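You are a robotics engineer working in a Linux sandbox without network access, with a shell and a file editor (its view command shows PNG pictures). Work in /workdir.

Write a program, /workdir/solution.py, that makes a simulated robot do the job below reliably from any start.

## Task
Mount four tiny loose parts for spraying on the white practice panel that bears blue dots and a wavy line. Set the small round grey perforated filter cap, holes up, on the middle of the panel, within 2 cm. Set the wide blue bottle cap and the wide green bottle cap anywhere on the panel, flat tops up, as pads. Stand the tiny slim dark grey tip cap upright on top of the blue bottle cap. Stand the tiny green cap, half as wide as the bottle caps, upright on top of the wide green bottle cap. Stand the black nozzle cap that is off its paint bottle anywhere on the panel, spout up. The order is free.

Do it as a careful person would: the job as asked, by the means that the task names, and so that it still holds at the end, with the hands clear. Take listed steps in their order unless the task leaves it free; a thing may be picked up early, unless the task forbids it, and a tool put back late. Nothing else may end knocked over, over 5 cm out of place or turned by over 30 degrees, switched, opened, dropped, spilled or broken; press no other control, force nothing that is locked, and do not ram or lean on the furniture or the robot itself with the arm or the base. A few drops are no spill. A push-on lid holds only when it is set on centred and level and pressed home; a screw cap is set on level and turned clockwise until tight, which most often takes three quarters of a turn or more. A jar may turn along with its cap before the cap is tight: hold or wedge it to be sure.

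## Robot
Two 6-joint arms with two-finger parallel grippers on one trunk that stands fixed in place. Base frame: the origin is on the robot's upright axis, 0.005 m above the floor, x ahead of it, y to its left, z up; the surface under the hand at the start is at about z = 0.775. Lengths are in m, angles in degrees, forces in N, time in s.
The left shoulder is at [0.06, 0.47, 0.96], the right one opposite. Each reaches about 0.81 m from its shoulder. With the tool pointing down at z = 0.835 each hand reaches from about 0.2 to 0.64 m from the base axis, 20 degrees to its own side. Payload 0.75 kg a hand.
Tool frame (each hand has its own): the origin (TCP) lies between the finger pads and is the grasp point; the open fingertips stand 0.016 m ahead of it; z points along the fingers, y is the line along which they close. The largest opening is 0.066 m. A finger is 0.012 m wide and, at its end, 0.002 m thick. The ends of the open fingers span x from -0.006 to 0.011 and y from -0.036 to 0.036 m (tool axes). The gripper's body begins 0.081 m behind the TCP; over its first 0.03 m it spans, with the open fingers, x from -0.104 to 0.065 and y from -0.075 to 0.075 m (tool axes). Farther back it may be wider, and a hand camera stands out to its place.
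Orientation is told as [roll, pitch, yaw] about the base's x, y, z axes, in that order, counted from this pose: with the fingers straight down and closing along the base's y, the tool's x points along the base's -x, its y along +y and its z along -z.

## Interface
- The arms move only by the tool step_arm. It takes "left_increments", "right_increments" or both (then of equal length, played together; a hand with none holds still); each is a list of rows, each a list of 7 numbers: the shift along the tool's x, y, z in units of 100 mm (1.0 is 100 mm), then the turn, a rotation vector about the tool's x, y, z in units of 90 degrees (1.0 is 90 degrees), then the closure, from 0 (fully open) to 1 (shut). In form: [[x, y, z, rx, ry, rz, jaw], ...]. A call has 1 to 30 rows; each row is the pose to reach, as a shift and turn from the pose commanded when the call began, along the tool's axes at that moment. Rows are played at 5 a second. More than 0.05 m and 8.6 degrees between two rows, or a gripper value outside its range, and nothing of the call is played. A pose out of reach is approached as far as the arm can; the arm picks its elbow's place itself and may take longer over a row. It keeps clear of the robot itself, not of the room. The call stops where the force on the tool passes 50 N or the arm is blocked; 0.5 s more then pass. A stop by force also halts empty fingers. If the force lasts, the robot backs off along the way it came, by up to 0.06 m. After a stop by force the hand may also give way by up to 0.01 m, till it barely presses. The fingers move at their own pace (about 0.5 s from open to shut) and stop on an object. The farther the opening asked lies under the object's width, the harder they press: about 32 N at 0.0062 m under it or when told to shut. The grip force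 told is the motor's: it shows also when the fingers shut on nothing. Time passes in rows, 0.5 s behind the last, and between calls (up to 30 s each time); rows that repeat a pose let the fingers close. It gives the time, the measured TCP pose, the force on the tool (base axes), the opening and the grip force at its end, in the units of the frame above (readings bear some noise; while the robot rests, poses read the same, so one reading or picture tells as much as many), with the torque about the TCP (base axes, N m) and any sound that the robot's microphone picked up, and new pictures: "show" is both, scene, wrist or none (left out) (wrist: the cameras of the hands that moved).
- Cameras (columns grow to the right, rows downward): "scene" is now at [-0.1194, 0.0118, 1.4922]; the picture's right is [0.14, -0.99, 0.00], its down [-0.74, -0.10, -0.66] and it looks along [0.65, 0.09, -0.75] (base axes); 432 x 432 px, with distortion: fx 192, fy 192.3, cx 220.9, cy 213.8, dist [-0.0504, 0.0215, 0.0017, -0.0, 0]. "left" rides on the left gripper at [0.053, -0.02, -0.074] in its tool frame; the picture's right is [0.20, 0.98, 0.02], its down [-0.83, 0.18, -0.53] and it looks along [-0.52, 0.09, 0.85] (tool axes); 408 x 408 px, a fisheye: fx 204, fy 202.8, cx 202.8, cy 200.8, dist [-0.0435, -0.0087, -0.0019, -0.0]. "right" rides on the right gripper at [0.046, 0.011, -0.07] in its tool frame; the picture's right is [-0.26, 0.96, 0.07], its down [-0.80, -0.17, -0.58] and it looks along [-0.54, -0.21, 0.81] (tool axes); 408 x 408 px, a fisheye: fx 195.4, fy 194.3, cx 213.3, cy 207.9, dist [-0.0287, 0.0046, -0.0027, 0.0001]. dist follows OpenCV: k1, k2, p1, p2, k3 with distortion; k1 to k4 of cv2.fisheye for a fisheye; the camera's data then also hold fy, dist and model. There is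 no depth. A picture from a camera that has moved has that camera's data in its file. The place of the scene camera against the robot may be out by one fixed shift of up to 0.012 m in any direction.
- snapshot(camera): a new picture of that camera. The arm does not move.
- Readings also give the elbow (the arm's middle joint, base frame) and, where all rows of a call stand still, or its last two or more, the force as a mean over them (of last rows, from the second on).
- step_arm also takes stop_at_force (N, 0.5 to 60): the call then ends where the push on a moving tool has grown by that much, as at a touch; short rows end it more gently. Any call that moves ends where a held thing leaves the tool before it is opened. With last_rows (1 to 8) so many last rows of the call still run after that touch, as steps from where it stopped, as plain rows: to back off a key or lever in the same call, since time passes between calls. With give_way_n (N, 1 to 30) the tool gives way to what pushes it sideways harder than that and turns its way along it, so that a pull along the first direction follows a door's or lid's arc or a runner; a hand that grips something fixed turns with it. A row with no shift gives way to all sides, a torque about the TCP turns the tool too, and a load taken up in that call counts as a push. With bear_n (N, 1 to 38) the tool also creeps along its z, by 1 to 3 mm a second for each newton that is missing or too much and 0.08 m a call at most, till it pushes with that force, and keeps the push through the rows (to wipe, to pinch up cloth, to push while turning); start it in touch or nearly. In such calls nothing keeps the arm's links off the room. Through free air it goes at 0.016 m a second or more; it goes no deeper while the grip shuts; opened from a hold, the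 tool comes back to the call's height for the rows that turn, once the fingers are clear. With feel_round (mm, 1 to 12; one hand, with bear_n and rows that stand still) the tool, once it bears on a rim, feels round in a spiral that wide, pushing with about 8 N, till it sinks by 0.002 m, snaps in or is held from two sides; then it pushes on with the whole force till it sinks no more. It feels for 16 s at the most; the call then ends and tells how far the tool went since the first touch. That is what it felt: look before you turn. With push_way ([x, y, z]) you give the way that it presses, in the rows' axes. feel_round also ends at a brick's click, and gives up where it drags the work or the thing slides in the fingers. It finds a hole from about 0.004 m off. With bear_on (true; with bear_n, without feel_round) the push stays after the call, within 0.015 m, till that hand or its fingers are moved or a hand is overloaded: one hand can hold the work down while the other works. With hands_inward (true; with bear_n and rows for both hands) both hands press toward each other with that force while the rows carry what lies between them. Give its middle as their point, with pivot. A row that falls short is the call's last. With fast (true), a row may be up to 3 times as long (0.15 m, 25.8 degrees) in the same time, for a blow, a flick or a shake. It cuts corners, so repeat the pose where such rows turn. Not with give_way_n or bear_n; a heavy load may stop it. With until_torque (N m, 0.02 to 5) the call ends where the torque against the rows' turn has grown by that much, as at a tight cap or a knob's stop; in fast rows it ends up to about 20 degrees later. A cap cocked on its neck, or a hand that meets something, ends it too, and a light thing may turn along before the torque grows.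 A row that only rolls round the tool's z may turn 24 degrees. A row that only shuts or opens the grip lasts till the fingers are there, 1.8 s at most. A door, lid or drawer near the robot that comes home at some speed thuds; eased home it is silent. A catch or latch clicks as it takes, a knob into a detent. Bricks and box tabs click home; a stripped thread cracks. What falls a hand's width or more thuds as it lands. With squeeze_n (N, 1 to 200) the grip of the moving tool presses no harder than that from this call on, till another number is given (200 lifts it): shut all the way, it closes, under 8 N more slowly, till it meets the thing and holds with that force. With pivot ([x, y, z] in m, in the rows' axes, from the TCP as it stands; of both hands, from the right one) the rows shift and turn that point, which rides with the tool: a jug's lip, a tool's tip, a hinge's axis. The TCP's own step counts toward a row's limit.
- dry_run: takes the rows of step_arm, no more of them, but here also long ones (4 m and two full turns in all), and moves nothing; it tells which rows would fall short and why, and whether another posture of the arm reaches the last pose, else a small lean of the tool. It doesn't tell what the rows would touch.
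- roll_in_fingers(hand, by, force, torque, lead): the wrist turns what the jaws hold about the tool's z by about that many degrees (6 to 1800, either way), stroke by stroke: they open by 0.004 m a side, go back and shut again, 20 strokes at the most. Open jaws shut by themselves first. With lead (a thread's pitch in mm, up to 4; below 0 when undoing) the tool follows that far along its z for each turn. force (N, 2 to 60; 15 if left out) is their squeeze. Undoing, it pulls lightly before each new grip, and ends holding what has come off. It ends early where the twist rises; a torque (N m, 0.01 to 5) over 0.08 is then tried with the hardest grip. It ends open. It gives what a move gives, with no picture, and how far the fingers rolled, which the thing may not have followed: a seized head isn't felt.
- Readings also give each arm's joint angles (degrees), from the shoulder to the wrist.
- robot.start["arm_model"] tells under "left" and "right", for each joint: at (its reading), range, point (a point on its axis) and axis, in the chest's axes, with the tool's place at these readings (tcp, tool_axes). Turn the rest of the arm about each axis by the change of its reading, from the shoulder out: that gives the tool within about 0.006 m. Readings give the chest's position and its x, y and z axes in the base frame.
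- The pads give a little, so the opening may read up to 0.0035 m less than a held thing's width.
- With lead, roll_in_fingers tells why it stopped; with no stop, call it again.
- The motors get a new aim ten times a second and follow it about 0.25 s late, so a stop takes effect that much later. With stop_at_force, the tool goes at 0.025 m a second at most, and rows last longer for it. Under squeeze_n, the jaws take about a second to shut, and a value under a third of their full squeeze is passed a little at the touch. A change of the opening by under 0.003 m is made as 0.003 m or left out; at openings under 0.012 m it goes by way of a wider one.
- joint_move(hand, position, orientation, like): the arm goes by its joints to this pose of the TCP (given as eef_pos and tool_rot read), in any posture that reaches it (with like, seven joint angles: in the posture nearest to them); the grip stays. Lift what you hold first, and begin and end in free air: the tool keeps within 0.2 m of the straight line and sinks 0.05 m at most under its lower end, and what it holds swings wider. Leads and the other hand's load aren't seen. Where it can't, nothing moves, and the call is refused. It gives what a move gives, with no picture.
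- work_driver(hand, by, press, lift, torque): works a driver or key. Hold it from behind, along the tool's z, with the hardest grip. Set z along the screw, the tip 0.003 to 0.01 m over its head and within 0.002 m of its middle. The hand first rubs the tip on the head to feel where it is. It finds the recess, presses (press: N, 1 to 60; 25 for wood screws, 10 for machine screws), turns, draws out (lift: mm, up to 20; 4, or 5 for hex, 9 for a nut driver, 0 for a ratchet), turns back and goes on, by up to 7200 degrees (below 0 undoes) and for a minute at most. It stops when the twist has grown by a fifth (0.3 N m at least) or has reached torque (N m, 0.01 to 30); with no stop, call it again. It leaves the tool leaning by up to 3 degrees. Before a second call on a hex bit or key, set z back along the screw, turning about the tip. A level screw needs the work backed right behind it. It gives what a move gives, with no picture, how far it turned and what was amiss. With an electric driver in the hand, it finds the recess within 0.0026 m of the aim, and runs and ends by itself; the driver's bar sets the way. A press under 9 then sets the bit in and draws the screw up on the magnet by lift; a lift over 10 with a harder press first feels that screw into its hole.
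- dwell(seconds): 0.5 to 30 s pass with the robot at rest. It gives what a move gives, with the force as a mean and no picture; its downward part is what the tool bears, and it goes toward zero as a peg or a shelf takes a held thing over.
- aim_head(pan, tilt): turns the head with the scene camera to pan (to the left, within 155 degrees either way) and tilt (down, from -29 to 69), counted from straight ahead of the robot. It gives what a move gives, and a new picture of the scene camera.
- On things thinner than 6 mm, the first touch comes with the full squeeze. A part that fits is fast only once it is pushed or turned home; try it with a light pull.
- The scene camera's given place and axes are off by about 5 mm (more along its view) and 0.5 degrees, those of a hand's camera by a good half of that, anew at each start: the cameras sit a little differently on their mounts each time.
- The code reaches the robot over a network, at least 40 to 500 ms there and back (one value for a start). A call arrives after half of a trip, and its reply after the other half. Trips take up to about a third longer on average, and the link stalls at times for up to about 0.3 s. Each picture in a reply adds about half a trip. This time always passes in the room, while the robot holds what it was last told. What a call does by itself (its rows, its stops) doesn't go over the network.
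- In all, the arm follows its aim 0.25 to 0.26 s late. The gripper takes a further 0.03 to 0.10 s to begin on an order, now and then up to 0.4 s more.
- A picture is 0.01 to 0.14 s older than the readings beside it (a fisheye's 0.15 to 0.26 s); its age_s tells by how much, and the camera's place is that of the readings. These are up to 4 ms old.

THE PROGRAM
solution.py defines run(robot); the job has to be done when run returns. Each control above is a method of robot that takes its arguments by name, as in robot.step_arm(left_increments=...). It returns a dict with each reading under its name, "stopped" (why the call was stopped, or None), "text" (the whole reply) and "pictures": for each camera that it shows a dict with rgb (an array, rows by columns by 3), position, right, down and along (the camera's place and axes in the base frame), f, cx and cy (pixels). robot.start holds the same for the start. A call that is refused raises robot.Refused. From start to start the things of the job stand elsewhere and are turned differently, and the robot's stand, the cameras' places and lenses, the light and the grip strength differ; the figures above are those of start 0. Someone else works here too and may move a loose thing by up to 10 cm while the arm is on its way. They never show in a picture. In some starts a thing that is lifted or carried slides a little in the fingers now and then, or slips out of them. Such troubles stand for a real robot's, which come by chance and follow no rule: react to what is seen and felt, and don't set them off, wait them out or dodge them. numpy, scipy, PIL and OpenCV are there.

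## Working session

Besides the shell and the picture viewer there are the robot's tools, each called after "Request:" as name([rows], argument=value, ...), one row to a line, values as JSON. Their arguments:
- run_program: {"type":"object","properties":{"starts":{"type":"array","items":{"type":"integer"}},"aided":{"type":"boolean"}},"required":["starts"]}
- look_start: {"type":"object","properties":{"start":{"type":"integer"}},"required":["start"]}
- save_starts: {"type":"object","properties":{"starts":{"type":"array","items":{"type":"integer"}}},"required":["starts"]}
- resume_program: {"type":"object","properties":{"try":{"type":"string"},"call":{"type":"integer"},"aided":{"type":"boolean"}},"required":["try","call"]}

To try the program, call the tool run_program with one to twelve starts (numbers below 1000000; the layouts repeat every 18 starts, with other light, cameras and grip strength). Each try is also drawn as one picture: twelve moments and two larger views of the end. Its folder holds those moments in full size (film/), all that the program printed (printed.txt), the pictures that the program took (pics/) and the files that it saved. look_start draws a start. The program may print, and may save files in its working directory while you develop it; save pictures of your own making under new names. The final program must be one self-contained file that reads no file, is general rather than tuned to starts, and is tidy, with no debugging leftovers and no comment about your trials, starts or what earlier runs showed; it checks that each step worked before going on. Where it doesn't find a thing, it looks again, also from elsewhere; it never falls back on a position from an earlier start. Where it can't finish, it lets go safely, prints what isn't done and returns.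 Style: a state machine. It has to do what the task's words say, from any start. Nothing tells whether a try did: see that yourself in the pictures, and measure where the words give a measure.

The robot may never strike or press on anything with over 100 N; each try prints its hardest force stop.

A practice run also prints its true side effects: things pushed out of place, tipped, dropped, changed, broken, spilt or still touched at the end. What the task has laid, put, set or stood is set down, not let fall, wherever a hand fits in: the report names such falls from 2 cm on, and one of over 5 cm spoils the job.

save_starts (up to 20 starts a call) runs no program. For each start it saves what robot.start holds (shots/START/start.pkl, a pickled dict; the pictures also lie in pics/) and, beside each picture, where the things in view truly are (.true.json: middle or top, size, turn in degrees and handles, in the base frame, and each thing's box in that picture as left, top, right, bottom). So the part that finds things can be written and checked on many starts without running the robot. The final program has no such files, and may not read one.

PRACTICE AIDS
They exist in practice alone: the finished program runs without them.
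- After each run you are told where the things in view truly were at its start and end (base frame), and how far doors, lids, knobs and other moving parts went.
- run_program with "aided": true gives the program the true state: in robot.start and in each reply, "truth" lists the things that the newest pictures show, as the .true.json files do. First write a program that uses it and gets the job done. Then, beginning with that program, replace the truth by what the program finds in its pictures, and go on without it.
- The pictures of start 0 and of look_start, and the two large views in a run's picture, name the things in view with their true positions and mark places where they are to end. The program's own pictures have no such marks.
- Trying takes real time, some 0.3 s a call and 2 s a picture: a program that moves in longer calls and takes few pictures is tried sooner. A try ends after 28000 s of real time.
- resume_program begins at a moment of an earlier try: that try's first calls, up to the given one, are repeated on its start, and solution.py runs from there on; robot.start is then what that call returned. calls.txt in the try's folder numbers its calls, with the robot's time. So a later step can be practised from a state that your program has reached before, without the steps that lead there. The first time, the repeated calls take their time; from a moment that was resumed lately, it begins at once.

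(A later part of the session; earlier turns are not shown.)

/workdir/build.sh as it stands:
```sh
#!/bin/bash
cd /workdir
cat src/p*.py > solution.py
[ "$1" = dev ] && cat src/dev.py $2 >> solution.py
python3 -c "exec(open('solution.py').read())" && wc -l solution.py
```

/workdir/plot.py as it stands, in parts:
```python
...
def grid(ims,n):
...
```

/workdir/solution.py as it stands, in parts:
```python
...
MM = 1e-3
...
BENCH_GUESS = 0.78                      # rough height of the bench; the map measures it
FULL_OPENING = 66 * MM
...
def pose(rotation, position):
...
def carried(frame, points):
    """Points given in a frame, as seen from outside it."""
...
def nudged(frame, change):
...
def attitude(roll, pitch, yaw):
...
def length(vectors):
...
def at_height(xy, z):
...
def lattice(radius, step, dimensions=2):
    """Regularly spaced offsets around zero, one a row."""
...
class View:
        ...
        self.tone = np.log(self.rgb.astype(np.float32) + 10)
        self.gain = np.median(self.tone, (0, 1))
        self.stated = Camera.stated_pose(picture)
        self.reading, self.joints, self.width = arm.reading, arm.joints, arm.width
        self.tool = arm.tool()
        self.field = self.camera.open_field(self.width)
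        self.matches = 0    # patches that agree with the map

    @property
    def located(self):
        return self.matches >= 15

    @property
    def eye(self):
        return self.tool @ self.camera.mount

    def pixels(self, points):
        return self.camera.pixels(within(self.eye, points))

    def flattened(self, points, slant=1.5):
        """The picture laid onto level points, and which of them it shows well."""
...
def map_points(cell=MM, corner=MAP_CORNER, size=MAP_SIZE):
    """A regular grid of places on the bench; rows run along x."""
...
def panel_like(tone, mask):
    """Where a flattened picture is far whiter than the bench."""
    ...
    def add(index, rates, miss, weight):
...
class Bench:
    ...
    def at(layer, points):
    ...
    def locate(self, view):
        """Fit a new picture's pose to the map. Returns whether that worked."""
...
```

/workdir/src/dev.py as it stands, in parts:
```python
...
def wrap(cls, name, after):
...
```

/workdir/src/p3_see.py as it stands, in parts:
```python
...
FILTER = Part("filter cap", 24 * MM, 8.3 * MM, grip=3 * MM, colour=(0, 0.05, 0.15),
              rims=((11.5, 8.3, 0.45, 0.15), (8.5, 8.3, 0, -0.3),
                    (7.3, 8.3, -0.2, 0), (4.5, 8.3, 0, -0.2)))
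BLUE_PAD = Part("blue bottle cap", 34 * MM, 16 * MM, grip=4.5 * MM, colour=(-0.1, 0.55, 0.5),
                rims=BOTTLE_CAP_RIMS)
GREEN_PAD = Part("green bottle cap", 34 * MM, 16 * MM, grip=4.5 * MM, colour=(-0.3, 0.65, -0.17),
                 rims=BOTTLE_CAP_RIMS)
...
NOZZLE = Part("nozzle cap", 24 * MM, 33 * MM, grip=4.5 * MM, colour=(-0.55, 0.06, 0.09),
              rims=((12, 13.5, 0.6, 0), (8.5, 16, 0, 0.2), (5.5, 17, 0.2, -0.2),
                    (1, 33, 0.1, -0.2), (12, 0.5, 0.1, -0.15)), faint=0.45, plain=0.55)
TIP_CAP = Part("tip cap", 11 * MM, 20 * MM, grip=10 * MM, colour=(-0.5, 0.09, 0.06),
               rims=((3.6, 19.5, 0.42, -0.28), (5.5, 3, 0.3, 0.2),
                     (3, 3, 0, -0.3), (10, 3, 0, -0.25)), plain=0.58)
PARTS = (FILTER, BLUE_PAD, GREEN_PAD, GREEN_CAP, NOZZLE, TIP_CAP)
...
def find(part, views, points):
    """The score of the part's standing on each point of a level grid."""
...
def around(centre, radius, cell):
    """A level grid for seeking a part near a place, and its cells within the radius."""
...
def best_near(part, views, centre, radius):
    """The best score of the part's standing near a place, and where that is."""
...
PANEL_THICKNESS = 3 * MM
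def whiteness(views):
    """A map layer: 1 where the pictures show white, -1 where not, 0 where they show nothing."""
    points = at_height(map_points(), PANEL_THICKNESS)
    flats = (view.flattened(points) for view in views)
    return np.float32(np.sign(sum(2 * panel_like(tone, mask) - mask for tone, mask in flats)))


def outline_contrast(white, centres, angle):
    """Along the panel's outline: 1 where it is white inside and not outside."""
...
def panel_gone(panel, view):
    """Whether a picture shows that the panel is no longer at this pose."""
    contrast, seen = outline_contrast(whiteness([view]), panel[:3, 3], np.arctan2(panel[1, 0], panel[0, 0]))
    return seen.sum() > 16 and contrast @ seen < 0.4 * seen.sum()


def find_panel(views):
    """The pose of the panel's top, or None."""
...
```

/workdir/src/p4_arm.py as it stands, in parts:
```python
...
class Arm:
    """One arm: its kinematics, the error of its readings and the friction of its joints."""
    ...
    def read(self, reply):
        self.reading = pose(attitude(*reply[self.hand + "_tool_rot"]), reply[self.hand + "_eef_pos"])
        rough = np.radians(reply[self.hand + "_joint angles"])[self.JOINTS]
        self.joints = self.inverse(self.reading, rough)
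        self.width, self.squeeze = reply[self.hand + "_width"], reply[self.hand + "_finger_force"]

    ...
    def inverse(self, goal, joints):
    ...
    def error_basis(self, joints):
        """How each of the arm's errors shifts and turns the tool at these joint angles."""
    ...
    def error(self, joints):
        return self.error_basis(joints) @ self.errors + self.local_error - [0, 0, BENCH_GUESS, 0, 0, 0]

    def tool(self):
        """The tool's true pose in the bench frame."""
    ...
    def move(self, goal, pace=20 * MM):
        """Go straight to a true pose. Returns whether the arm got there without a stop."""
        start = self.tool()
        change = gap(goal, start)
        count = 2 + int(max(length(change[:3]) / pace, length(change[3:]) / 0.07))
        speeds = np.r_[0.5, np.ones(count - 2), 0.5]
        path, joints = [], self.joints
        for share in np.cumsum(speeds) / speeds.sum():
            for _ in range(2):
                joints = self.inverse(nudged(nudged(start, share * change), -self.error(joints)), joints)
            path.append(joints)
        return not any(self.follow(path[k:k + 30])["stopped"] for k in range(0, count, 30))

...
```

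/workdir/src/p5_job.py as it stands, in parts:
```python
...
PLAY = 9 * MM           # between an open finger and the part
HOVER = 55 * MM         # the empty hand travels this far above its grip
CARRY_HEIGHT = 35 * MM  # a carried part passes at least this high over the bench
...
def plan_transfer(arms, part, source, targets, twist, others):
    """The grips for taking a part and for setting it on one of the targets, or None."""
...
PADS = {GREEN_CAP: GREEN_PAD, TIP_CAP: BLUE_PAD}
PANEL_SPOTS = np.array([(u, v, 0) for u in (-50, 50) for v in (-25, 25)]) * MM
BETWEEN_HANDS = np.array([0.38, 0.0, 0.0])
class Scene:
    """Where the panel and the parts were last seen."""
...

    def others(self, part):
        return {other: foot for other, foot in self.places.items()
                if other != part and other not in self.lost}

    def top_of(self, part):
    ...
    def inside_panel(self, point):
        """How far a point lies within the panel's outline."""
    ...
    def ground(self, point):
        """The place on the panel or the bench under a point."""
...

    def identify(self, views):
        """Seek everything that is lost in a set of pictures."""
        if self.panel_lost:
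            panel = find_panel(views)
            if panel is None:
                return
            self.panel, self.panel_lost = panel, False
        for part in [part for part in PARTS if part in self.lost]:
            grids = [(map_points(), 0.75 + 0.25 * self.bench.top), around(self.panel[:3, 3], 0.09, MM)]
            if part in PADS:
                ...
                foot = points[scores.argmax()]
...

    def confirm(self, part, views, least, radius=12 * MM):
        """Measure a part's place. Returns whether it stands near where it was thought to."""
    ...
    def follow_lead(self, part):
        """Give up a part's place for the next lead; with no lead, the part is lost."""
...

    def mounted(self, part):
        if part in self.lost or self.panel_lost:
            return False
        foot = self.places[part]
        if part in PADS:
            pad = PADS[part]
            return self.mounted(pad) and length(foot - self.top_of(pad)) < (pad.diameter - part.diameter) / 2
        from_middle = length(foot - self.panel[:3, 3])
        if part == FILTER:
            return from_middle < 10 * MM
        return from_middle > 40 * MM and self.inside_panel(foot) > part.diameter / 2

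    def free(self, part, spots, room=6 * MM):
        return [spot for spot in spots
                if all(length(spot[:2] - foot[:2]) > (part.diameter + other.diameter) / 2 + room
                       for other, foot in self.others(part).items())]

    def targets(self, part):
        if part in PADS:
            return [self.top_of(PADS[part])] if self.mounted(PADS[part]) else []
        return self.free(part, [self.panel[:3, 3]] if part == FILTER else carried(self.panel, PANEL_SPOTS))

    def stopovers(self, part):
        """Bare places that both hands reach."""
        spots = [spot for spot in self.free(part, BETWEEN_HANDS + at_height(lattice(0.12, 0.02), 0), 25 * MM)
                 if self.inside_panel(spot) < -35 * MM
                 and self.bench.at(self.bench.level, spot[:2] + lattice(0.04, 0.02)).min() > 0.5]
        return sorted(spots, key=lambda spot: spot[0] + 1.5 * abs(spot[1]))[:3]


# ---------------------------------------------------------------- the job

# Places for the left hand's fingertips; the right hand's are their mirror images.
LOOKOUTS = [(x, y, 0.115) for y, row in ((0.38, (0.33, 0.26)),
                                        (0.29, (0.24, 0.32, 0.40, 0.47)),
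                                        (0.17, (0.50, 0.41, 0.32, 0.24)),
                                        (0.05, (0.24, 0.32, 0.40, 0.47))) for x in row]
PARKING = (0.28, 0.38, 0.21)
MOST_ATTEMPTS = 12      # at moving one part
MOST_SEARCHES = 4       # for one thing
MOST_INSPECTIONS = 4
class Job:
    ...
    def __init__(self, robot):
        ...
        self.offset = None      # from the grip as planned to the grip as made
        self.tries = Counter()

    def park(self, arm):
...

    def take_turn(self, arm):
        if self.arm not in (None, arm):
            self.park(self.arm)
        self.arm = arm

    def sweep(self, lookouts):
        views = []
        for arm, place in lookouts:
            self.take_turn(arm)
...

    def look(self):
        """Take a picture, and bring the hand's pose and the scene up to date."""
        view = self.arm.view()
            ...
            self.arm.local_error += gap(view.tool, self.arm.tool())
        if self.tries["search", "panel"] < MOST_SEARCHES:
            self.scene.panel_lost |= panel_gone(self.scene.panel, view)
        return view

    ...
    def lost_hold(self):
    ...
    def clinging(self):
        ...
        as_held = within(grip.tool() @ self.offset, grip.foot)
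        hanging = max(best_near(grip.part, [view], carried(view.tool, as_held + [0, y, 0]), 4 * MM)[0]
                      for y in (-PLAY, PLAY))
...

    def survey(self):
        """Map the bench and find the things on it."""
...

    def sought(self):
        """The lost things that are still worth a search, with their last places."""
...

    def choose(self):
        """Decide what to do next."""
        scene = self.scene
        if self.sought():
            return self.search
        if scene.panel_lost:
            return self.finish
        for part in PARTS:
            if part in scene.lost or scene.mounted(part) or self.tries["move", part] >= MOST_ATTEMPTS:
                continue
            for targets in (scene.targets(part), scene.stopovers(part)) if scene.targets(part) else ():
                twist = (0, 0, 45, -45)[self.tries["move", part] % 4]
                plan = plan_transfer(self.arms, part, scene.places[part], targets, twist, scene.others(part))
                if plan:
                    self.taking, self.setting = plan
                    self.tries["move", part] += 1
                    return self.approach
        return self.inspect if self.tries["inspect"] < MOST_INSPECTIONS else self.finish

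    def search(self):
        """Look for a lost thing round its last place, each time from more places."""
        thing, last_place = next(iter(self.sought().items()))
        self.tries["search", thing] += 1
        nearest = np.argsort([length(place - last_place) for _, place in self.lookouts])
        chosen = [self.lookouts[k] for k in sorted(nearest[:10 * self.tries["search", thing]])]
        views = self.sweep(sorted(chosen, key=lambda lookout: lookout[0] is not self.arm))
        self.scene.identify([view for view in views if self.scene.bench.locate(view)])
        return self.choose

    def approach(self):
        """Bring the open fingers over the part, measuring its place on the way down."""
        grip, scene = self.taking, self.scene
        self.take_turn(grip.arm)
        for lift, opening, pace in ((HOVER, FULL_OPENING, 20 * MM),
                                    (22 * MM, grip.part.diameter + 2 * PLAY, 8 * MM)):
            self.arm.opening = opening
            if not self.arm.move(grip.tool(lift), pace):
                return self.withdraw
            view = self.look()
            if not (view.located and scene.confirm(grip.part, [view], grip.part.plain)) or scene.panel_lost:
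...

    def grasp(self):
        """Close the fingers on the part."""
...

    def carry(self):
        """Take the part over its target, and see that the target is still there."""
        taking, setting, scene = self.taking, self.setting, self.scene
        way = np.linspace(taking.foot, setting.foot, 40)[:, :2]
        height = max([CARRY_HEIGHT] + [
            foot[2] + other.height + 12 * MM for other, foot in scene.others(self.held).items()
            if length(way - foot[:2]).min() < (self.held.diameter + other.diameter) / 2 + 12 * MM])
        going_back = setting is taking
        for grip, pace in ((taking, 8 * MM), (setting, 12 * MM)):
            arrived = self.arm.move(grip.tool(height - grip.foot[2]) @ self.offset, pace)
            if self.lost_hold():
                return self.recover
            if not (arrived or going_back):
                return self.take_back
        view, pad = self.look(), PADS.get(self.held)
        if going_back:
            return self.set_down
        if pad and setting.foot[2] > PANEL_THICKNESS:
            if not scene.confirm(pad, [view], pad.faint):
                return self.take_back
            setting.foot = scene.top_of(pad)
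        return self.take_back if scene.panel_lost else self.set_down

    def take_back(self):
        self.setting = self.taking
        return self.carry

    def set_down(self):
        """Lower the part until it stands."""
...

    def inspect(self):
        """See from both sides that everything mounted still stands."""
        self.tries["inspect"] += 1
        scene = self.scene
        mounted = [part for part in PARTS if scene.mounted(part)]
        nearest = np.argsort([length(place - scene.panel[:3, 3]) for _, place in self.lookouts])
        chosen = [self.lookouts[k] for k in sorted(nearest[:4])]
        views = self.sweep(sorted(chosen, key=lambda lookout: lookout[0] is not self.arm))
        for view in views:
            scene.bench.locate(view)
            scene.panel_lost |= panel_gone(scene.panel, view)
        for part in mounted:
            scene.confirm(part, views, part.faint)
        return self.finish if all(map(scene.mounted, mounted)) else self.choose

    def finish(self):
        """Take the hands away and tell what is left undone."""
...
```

```bash
cd /workdir && cp -r src v/src_run019plus && python3 - <<'E'
def sub(f,a,b):
    s=open(f).read();assert s.count(a)==1,(f,a);open(f,'w').write(s.replace(a,b))
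def between(f,a,b,new):
    s=open(f).read();i=s.index(a);j=s.index(b,i);open(f,'w').write(s[:i]+new+s[j:])
sub('src/p3_see.py','''    contrast, seen = outline_contrast(whiteness([view]), panel[:3, 3], np.arctan2(panel[1, 0], panel[0, 0]))
''','''    angle = np.arctan2(panel[1, 0], panel[0, 0])
    contrast, seen = outline_contrast(whiteness([view]), panel[:3, 3], angle)
''')
f='src/p4_arm.py'
sub(f,'''        self.reading = pose(attitude(*reply[self.hand + "_tool_rot"]), reply[self.hand + "_eef_pos"])
''','''        rotation = attitude(*reply[self.hand + "_tool_rot"])
        self.reading = pose(rotation, reply[self.hand + "_eef_pos"])
''')
sub(f,'''        return self.error_basis(joints) @ self.errors + self.local_error - [0, 0, BENCH_GUESS, 0, 0, 0]
''','''        """The shift and turn from the tool's reading to its true pose in the bench frame."""
        modelled = self.error_basis(joints) @ self.errors - [0, 0, BENCH_GUESS, 0, 0, 0]
        return modelled + self.local_error
''')
sub(f,'''            for _ in range(2):
                joints = self.inverse(nudged(nudged(start, share * change), -self.error(joints)), joints)
''','''            waypoint = nudged(start, share * change)
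            for _ in range(2):
                joints = self.inverse(nudged(waypoint, -self.error(joints)), joints)
''')
f='src/p5_job.py'
between(f,'    def identify(self','    def confirm(self','''    def watch_panel(self, view):
        """If a picture shows that the panel was moved, it is lost with all that stood on it."""
        if not self.panel_lost and panel_gone(self.panel, view):
            self.panel_lost = True
            self.lost |= {part for part, foot in self.places.items() if foot[2] > 0}

    def identify(self, views):
        """Seek everything that is lost in a set of pictures."""
        if self.panel_lost:
            panel = find_panel(views)
            if panel is None:
                return
            self.panel, self.panel_lost = panel, False
        for part in PARTS:
            if part in self.lost:
                self.leads[part] = self.likely_places(part, views)
                self.follow_lead(part)

    def likely_places(self, part, views):
        """Up to three places on the bench, the panel or a pad that look like the part."""
        grids = [(map_points(), 0.75 + 0.25 * self.bench.top), around(self.middle, 0.09, MM)]
        if part in PADS:
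            grids += [around(self.top_of(pad), pad.diameter / 2, MM) for pad in PADS.values()]
        scores = np.hstack([(find(part, views, grid) * weight).ravel() for grid, weight in grids])
        points = np.vstack([grid.reshape(-1, 3) for grid, _ in grids])
        least, places = max(scores.max() - 0.1, part.faint), []
        while scores.max() > least and len(places) < 3:
            foot = points[scores.argmax()]
            places.append(foot if foot[2] > PANEL_THICKNESS else self.ground(foot))
            scores[length(points[:, :2] - foot[:2]) < part.diameter] = 0
        return places

''')
sub(f,'''    def others(self, part):''','''    @property
    def middle(self):
        return self.panel[:3, 3]

    def others(self, part):''')
between(f,'    def mounted(self','\n\n# ---------------------------------------------------------------- the job','''    def mounted(self, part):
        """Whether a part stands where the job wants it."""
        if part in self.lost or self.panel_lost:
            return False
        foot = self.places[part]
        if part in PADS:
            pad = PADS[part]
            spare = (pad.diameter - part.diameter) / 2
            return self.mounted(pad) and length(foot - self.top_of(pad)) < spare
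        if part == FILTER:
            return length(foot - self.middle) < 10 * MM
        return length(foot - self.middle) > 40 * MM and self.inside_panel(foot) > part.diameter / 2

    def free(self, part, spots, room=6 * MM):
        """The spots where a part would have room beside the others."""
        return [spot for spot in spots
                if all(length(spot[:2] - foot[:2]) > (part.diameter + other.diameter) / 2 + room
                       for other, foot in self.others(part).items())]

    def targets(self, part):
        """The places where a part can be mounted now."""
        if part in PADS:
            return [self.top_of(PADS[part])] if self.mounted(PADS[part]) else []
        spots = [self.middle] if part == FILTER else carried(self.panel, PANEL_SPOTS)
        return self.free(part, spots)

    def stopovers(self, part):
        """Bare places that both hands reach."""
        spots = self.free(part, BETWEEN_HANDS + at_height(lattice(0.12, 0.02), 0), 25 * MM)
        spots = [spot for spot in spots if self.inside_panel(spot) < -35 * MM
                 and self.bench.at(self.bench.level, spot[:2] + lattice(0.04, 0.02)).min() > 0.5]
        return sorted(spots, key=lambda spot: spot[0] + 1.5 * abs(spot[1]))[:3]

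    def passing_height(self, part, source, target):
        """How high a part has to be carried to clear the others on a straight way."""
        way, height = np.linspace(source[:2], target[:2], 40), CARRY_HEIGHT
        for other, foot in self.others(part).items():
            if length(way - foot[:2]).min() < (part.diameter + other.diameter) / 2 + 12 * MM:
                height = max(height, foot[2] + other.height + 12 * MM)
        return height
''')
sub(f,'''        self.tries = Counter()
''','''        self.lifted = None      # the tool's pose over the place where it took the part
        self.tries = Counter()
''')
sub(f,'''    def take_turn(self, arm):
''','''    def take_turn(self, arm):
        """Give the bench to one arm; the other one makes way."""
''')
sub(f,'''    def sweep(self, lookouts):
''','''    def sweep(self, lookouts):
        """Take a picture from each lookout."""
''')
sub(f,'''    def look(self):
''','''    def look_around(self, centre, count):
        """Located pictures from the lookouts nearest to a place."""
        nearest = np.argsort([length(place - centre) for _, place in self.lookouts])
        chosen = [self.lookouts[k] for k in sorted(nearest[:count])]
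        views = self.sweep(sorted(chosen, key=lambda lookout: lookout[0] is not self.arm))
        return [view for view in views if self.scene.bench.locate(view)]

    def watch_panel(self, view):
        if self.tries["search", "panel"] < MOST_SEARCHES:
            self.scene.watch_panel(view)

    def look(self):
''')
sub(f,'''        if self.tries["search", "panel"] < MOST_SEARCHES:
            self.scene.panel_lost |= panel_gone(self.scene.panel, view)
''','''            self.watch_panel(view)
''')
between(f,'        hanging = max(','    def survey','''        at_fingers = carried(view.tool, as_held + [[0, -PLAY, 0], [0, PLAY, 0]])
        hanging = max(best_near(grip.part, [view], place, 4 * MM)[0] for place in at_fingers)
        standing = best_near(grip.part, [view], grip.foot, PLAY + 4 * MM)[0]
        return hanging > max(standing, grip.part.plain)

    def sought(self):
        """The lost things that are still worth a search, with their last places."""
        scene = self.scene
        things = {part: scene.places[part] for part in PARTS if part in scene.lost}
        if scene.panel_lost:
            things = {"panel": scene.middle}
        return {thing: place for thing, place in things.items()
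                if self.tries["search", thing] < MOST_SEARCHES}

    def plan(self, part):
        """The grips that bring a part to its place, or else within the other hand's reach."""
        scene, attempts = self.scene, self.tries["move", part]
        if attempts >= MOST_ATTEMPTS or not scene.targets(part):
            return None
        source, others = scene.places[part], scene.others(part)
        twist = (0, 0, 45, -45)[attempts % 4]
        return (plan_transfer(self.arms, part, source, scene.targets(part), twist, others)
                or plan_transfer(self.arms, part, source, scene.stopovers(part), twist, others))

    # The states.

''')
s=open(f).read();i=s.rindex('    def sought(self)');j=s.index('    def grasp(self)')
open(f,'w').write(s[:i]+'''    def choose(self):
        """Decide what to do next."""
        scene = self.scene
        if self.sought():
            return self.search
        if scene.panel_lost:
            return self.finish
        for part in PARTS:
            grips = None if part in scene.lost or scene.mounted(part) else self.plan(part)
            if grips:
                self.taking, self.setting = grips
                self.tries["move", part] += 1
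                return self.approach
        return self.inspect if self.tries["inspect"] < MOST_INSPECTIONS else self.finish

    def search(self):
        """Look for a lost thing round its last place, each time from more places."""
        thing, last_place = next(iter(self.sought().items()))
        self.tries["search", thing] += 1
        self.scene.identify(self.look_around(last_place, 10 * self.tries["search", thing]))
        return self.choose

    def approach(self):
        """Bring the open fingers over the part, measuring its place on the way down."""
        grip, part, scene = self.taking, self.taking.part, self.scene
        self.take_turn(grip.arm)
        for lift, opening, pace in ((HOVER, FULL_OPENING, 20 * MM),
                                    (22 * MM, part.diameter + 2 * PLAY, 8 * MM)):
            self.arm.opening = opening
            if not self.arm.move(grip.tool(lift), pace):
                return self.withdraw
            view = self.look()
            seen = view.located and scene.confirm(part, [view], part.plain)
            if not seen or scene.panel_lost or length(scene.places[part] - grip.foot) > 4 * MM:
                return self.withdraw
            grip.foot = scene.places[part]
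        return self.grasp

'''+s[j:])
between(f,'    def carry(self)','    def set_down(self)','''    def carry(self):
        """Take the part over its target, and see that the target is still there."""
        taking, setting, scene = self.taking, self.setting, self.scene
        height = scene.passing_height(self.held, taking.foot, setting.foot)
        self.lifted = taking.tool(height - taking.foot[2]) @ self.offset
        over_target = setting.tool(height - setting.foot[2]) @ self.offset
        for goal, pace in ((self.lifted, 8 * MM), (over_target, 12 * MM)):
            arrived = self.arm.move(goal, pace)
            if self.lost_hold():
                return self.recover
            if not arrived:
                return self.take_back
        view, pad = self.look(), PADS.get(self.held)
        if pad and setting.foot[2] > PANEL_THICKNESS:
            if not scene.confirm(pad, [view], pad.faint):
                return self.take_back
            setting.foot = scene.top_of(pad)
        return self.take_back if scene.panel_lost else self.set_down

    def take_back(self):
        """Return the part the way it came."""
        self.setting = self.taking
        self.arm.move(self.lifted, 12 * MM)
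        return self.recover if self.lost_hold() else self.set_down

''')
between(f,'    def inspect(self)','    def finish(self)','''    def inspect(self):
        """See from several places that everything mounted still stands."""
        self.tries["inspect"] += 1
        scene = self.scene
        mounted = [part for part in PARTS if scene.mounted(part)]
        views = self.look_around(scene.middle, 4)
        for view in views:
            self.watch_panel(view)
        for part in mounted:
            scene.confirm(part, views, part.faint)
        return self.finish if all(map(scene.mounted, mounted)) else self.choose

''')
sub('src/p3_see.py','''    flats = (view.flattened(points) for view in views)
    return np.float32(np.sign(sum(2 * panel_like(tone, mask) - mask for tone, mask in flats)))
''','''    votes = np.zeros(points.shape[:2], np.float32)
    for view in views:
        tone, mask = view.flattened(points)
        votes += 2 * panel_like(tone, mask) - mask
    return np.sign(votes)
''')
E
cat > t_back.py <<'E'

JOBS = []; DONE = set(); _gone = panel_gone; _confirm = Scene.confirm
wrap(Job, '__init__', lambda j, r, rb: JOBS.append(j))
def once(key):
    new = key not in DONE; DONE.add(key); return new
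def panel_gone(panel, view): return _gone(panel, view) or JOBS[0].held == NOZZLE and once('panel')
def confirm(s, part, views, least, **k):
    return _confirm(s, part, views, 9 if JOBS[0].held == TIP_CAP and once('pad') else least, **k)
Scene.confirm = confirm
_move = Arm.move
Arm.move = lambda a, goal, pace=20 * MM: _move(a, goal, 0.3 if JOBS[0].held == BLUE_PAD and pace == 12 * MM and once('ref') else pace)
_follow = Arm.follow
Arm.follow = lambda a, path, **k: _follow(a, path[-1:] if JOBS[0].held == GREEN_PAD and len(path) > 9 and once('refuse') else path, **k)
E
./build.sh; awk 'length>100' solution.py; ./build.sh dev t_back.py
```

```text
1184 solution.py
1257 solution.py
```

Request:
run_program(starts=[81,82], aided=true)

```text
start 81: the program ran to its end; ended at 523 s after 288 calls; force stops 0; side effects: none; picture: runs/022_start81/film.png
truly, at the start (base frame, m): filter cap middle [0.411, -0.241, 0.79], turned 137.0 degrees; practice panel middle [0.332, -0.094, 0.787], turned 127.0 degrees; bottle cap middle [0.492, -0.244, 0.794], turned -60.0 degrees; bottle cap middle [0.524, 0.149, 0.794], turned -82.0 degrees; small tip cap middle [0.269, -0.245, 0.796], turned -42.0 degrees; spare green cap middle [0.411, 0.064, 0.792], turned -106.0 degrees; nozzle cap middle [0.461, 0.152, 0.802], turned -103.0 degrees; airbrush needle stop middle [0.587, -0.417, 0.792], turned to 0.0 degrees (shut 0.0, open 360.0); used cotton swab middle [0.661, 0.07, 0.788], turned -90.0 degrees; air hose middle [0.692, -0.028, 0.795]; airbrush middle [0.575, -0.482, 0.795], turned -88.0 degrees; paper towel middle [0.756, -0.254, 0.788], its own corners [[0.73, -0.136, 0.791], [0.668, -0.335, 0.792], [0.782, -0.371, 0.791], [0.843, -0.174,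 0.796]], 100% lying open
truly, at the end (base frame, m): filter cap middle [0.334, -0.095, 0.793], turned 158.0 degrees; practice panel middle [0.332, -0.094, 0.787], turned 127.0 degrees; bottle cap middle [0.343, -0.149, 0.797], turned -39.0 degrees; bottle cap middle [0.324, -0.04, 0.797], turned -111.0 degrees; small tip cap middle [0.344, -0.147, 0.815], turned -40.0 degrees; spare green cap middle [0.326, -0.04, 0.811], turned -119.0 degrees; nozzle cap middle [0.285, -0.07, 0.805], turned -177.0 degrees; kitchen roll middle [0.564, 0.497, 0.897], turned 63.0 degrees; airbrush needle stop middle [0.587, -0.417, 0.792], turned to 0.0 degrees (shut 0.0, open 360.0); airbrush middle [0.575, -0.482, 0.795], turned -88.0 degrees; measuring jug middle [0.695, 0.458, 0.844], turned -91.0 degrees; nozzle cap middle [0.716, -0.471, 0.926], turned -94.0 degrees
truly, parts that move: airbrush needle stop turns from 0 (shut) to 360 (open) degrees: 0 at the start, 0 to 0 on the way, 0 at the end; paint mixer shaft turns from 0 (shut) to 360 (open) degrees: 0 at the start, 0 to 0 on the way, 0 at the end; airbrush paint lever turns from 0 (shut) to 22 (open) degrees: -0 at the start, -0 to -0 on the way, -0 at the end; airbrush air button slides from 0 (shut) to 2 (open) mm: -0 at the start, -0 to -0 on the way, -0 at the end
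{'stopped': 'refused: row 1 steps farther than a row can; nothing moved'}
sur * * cho app gra car tak set rel * * cho app gra car tak set rel cho sea * cho app gra car tak set rel cho sea * cho ins fin | real 606 cpu 114 MB 353

start 82: the program ran to its end; ended at 524 s after 280 calls; force stops 0; side effects: none; picture: runs/022_start82/film.png
truly, at the start (base frame, m): filter cap middle [0.464, -0.279, 0.786], turned 136.0 degrees; practice panel middle [0.443, 0.029, 0.783], turned 24.0 degrees; bottle cap middle [0.506, -0.212, 0.79], turned -84.0 degrees; bottle cap middle [0.513, 0.171, 0.79], turned -76.0 degrees; small tip cap middle [0.4, -0.312, 0.792], turned 87.0 degrees; spare green cap middle [0.321, 0.038, 0.788], turned 43.0 degrees; nozzle cap middle [0.436, 0.163, 0.798], turned -127.0 degrees; used cotton swab middle [0.657, 0.099, 0.784], turned -88.0 degrees; air hose middle [0.671, -0.004, 0.791]
truly, at the end (base frame, m): filter cap middle [0.443, 0.028, 0.789], turned 178.0 degrees; practice panel middle [0.443, 0.029, 0.783], turned 24.0 degrees; bottle cap middle [0.408, -0.015, 0.793], turned -61.0 degrees; bottle cap middle [0.387, 0.032, 0.793], turned -96.0 degrees; small tip cap middle [0.411, -0.014, 0.811], turned 115.0 degrees; spare green cap middle [0.388, 0.03, 0.807], turned 49.0 degrees; nozzle cap middle [0.479, 0.073, 0.801], turned -131.0 degrees; kitchen roll middle [0.508, 0.52, 0.9], turned 148.0 degrees; airbrush needle stop middle [0.601, -0.391, 0.788], turned to 0.0 degrees (shut 0.0, open 360.0); airbrush middle [0.593, -0.455, 0.791], turned -86.0 degrees; mixing cup middle [0.63, 0.341, 0.802], turned -85.0 degrees; measuring jug middle [0.647, 0.459, 0.84], turned -65.0 degrees
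truly, parts that move: airbrush needle stop turns from 0 (shut) to 360 (open) degrees: 0 at the start, 0 to 0 on the way, 0 at the end; airbrush air button slides from 0 (shut) to 2 (open) mm: -0 at the start, -0 to -0 on the way, -0 at the end; paint mixer shaft turns from 0 (shut) to 360 (open) degrees: 0 at the start, 0 to 0 on the way, 0 at the end
{'stopped': 'refused: row 1 steps farther than a row can; nothing moved'}
sur * * cho app gra car tak set rel * * cho app gra car tak set rel cho sea * cho app gra car tak set rel cho sea * cho ins fin | real 601 cpu 121 MB 345
```

```bash
cd /workdir && ./build.sh; grep -n "truth\|pickle\|open(\|print(\|start [0-9]" solution.py; md5sum solution.py
```

```text
1184 solution.py
1175:            print("The practice panel was not found.")
1178:                print(f"Not done: the {part.name} is not mounted.")
4f6511ca6aa356ce1a825c0a7a88d8b8  solution.py
```

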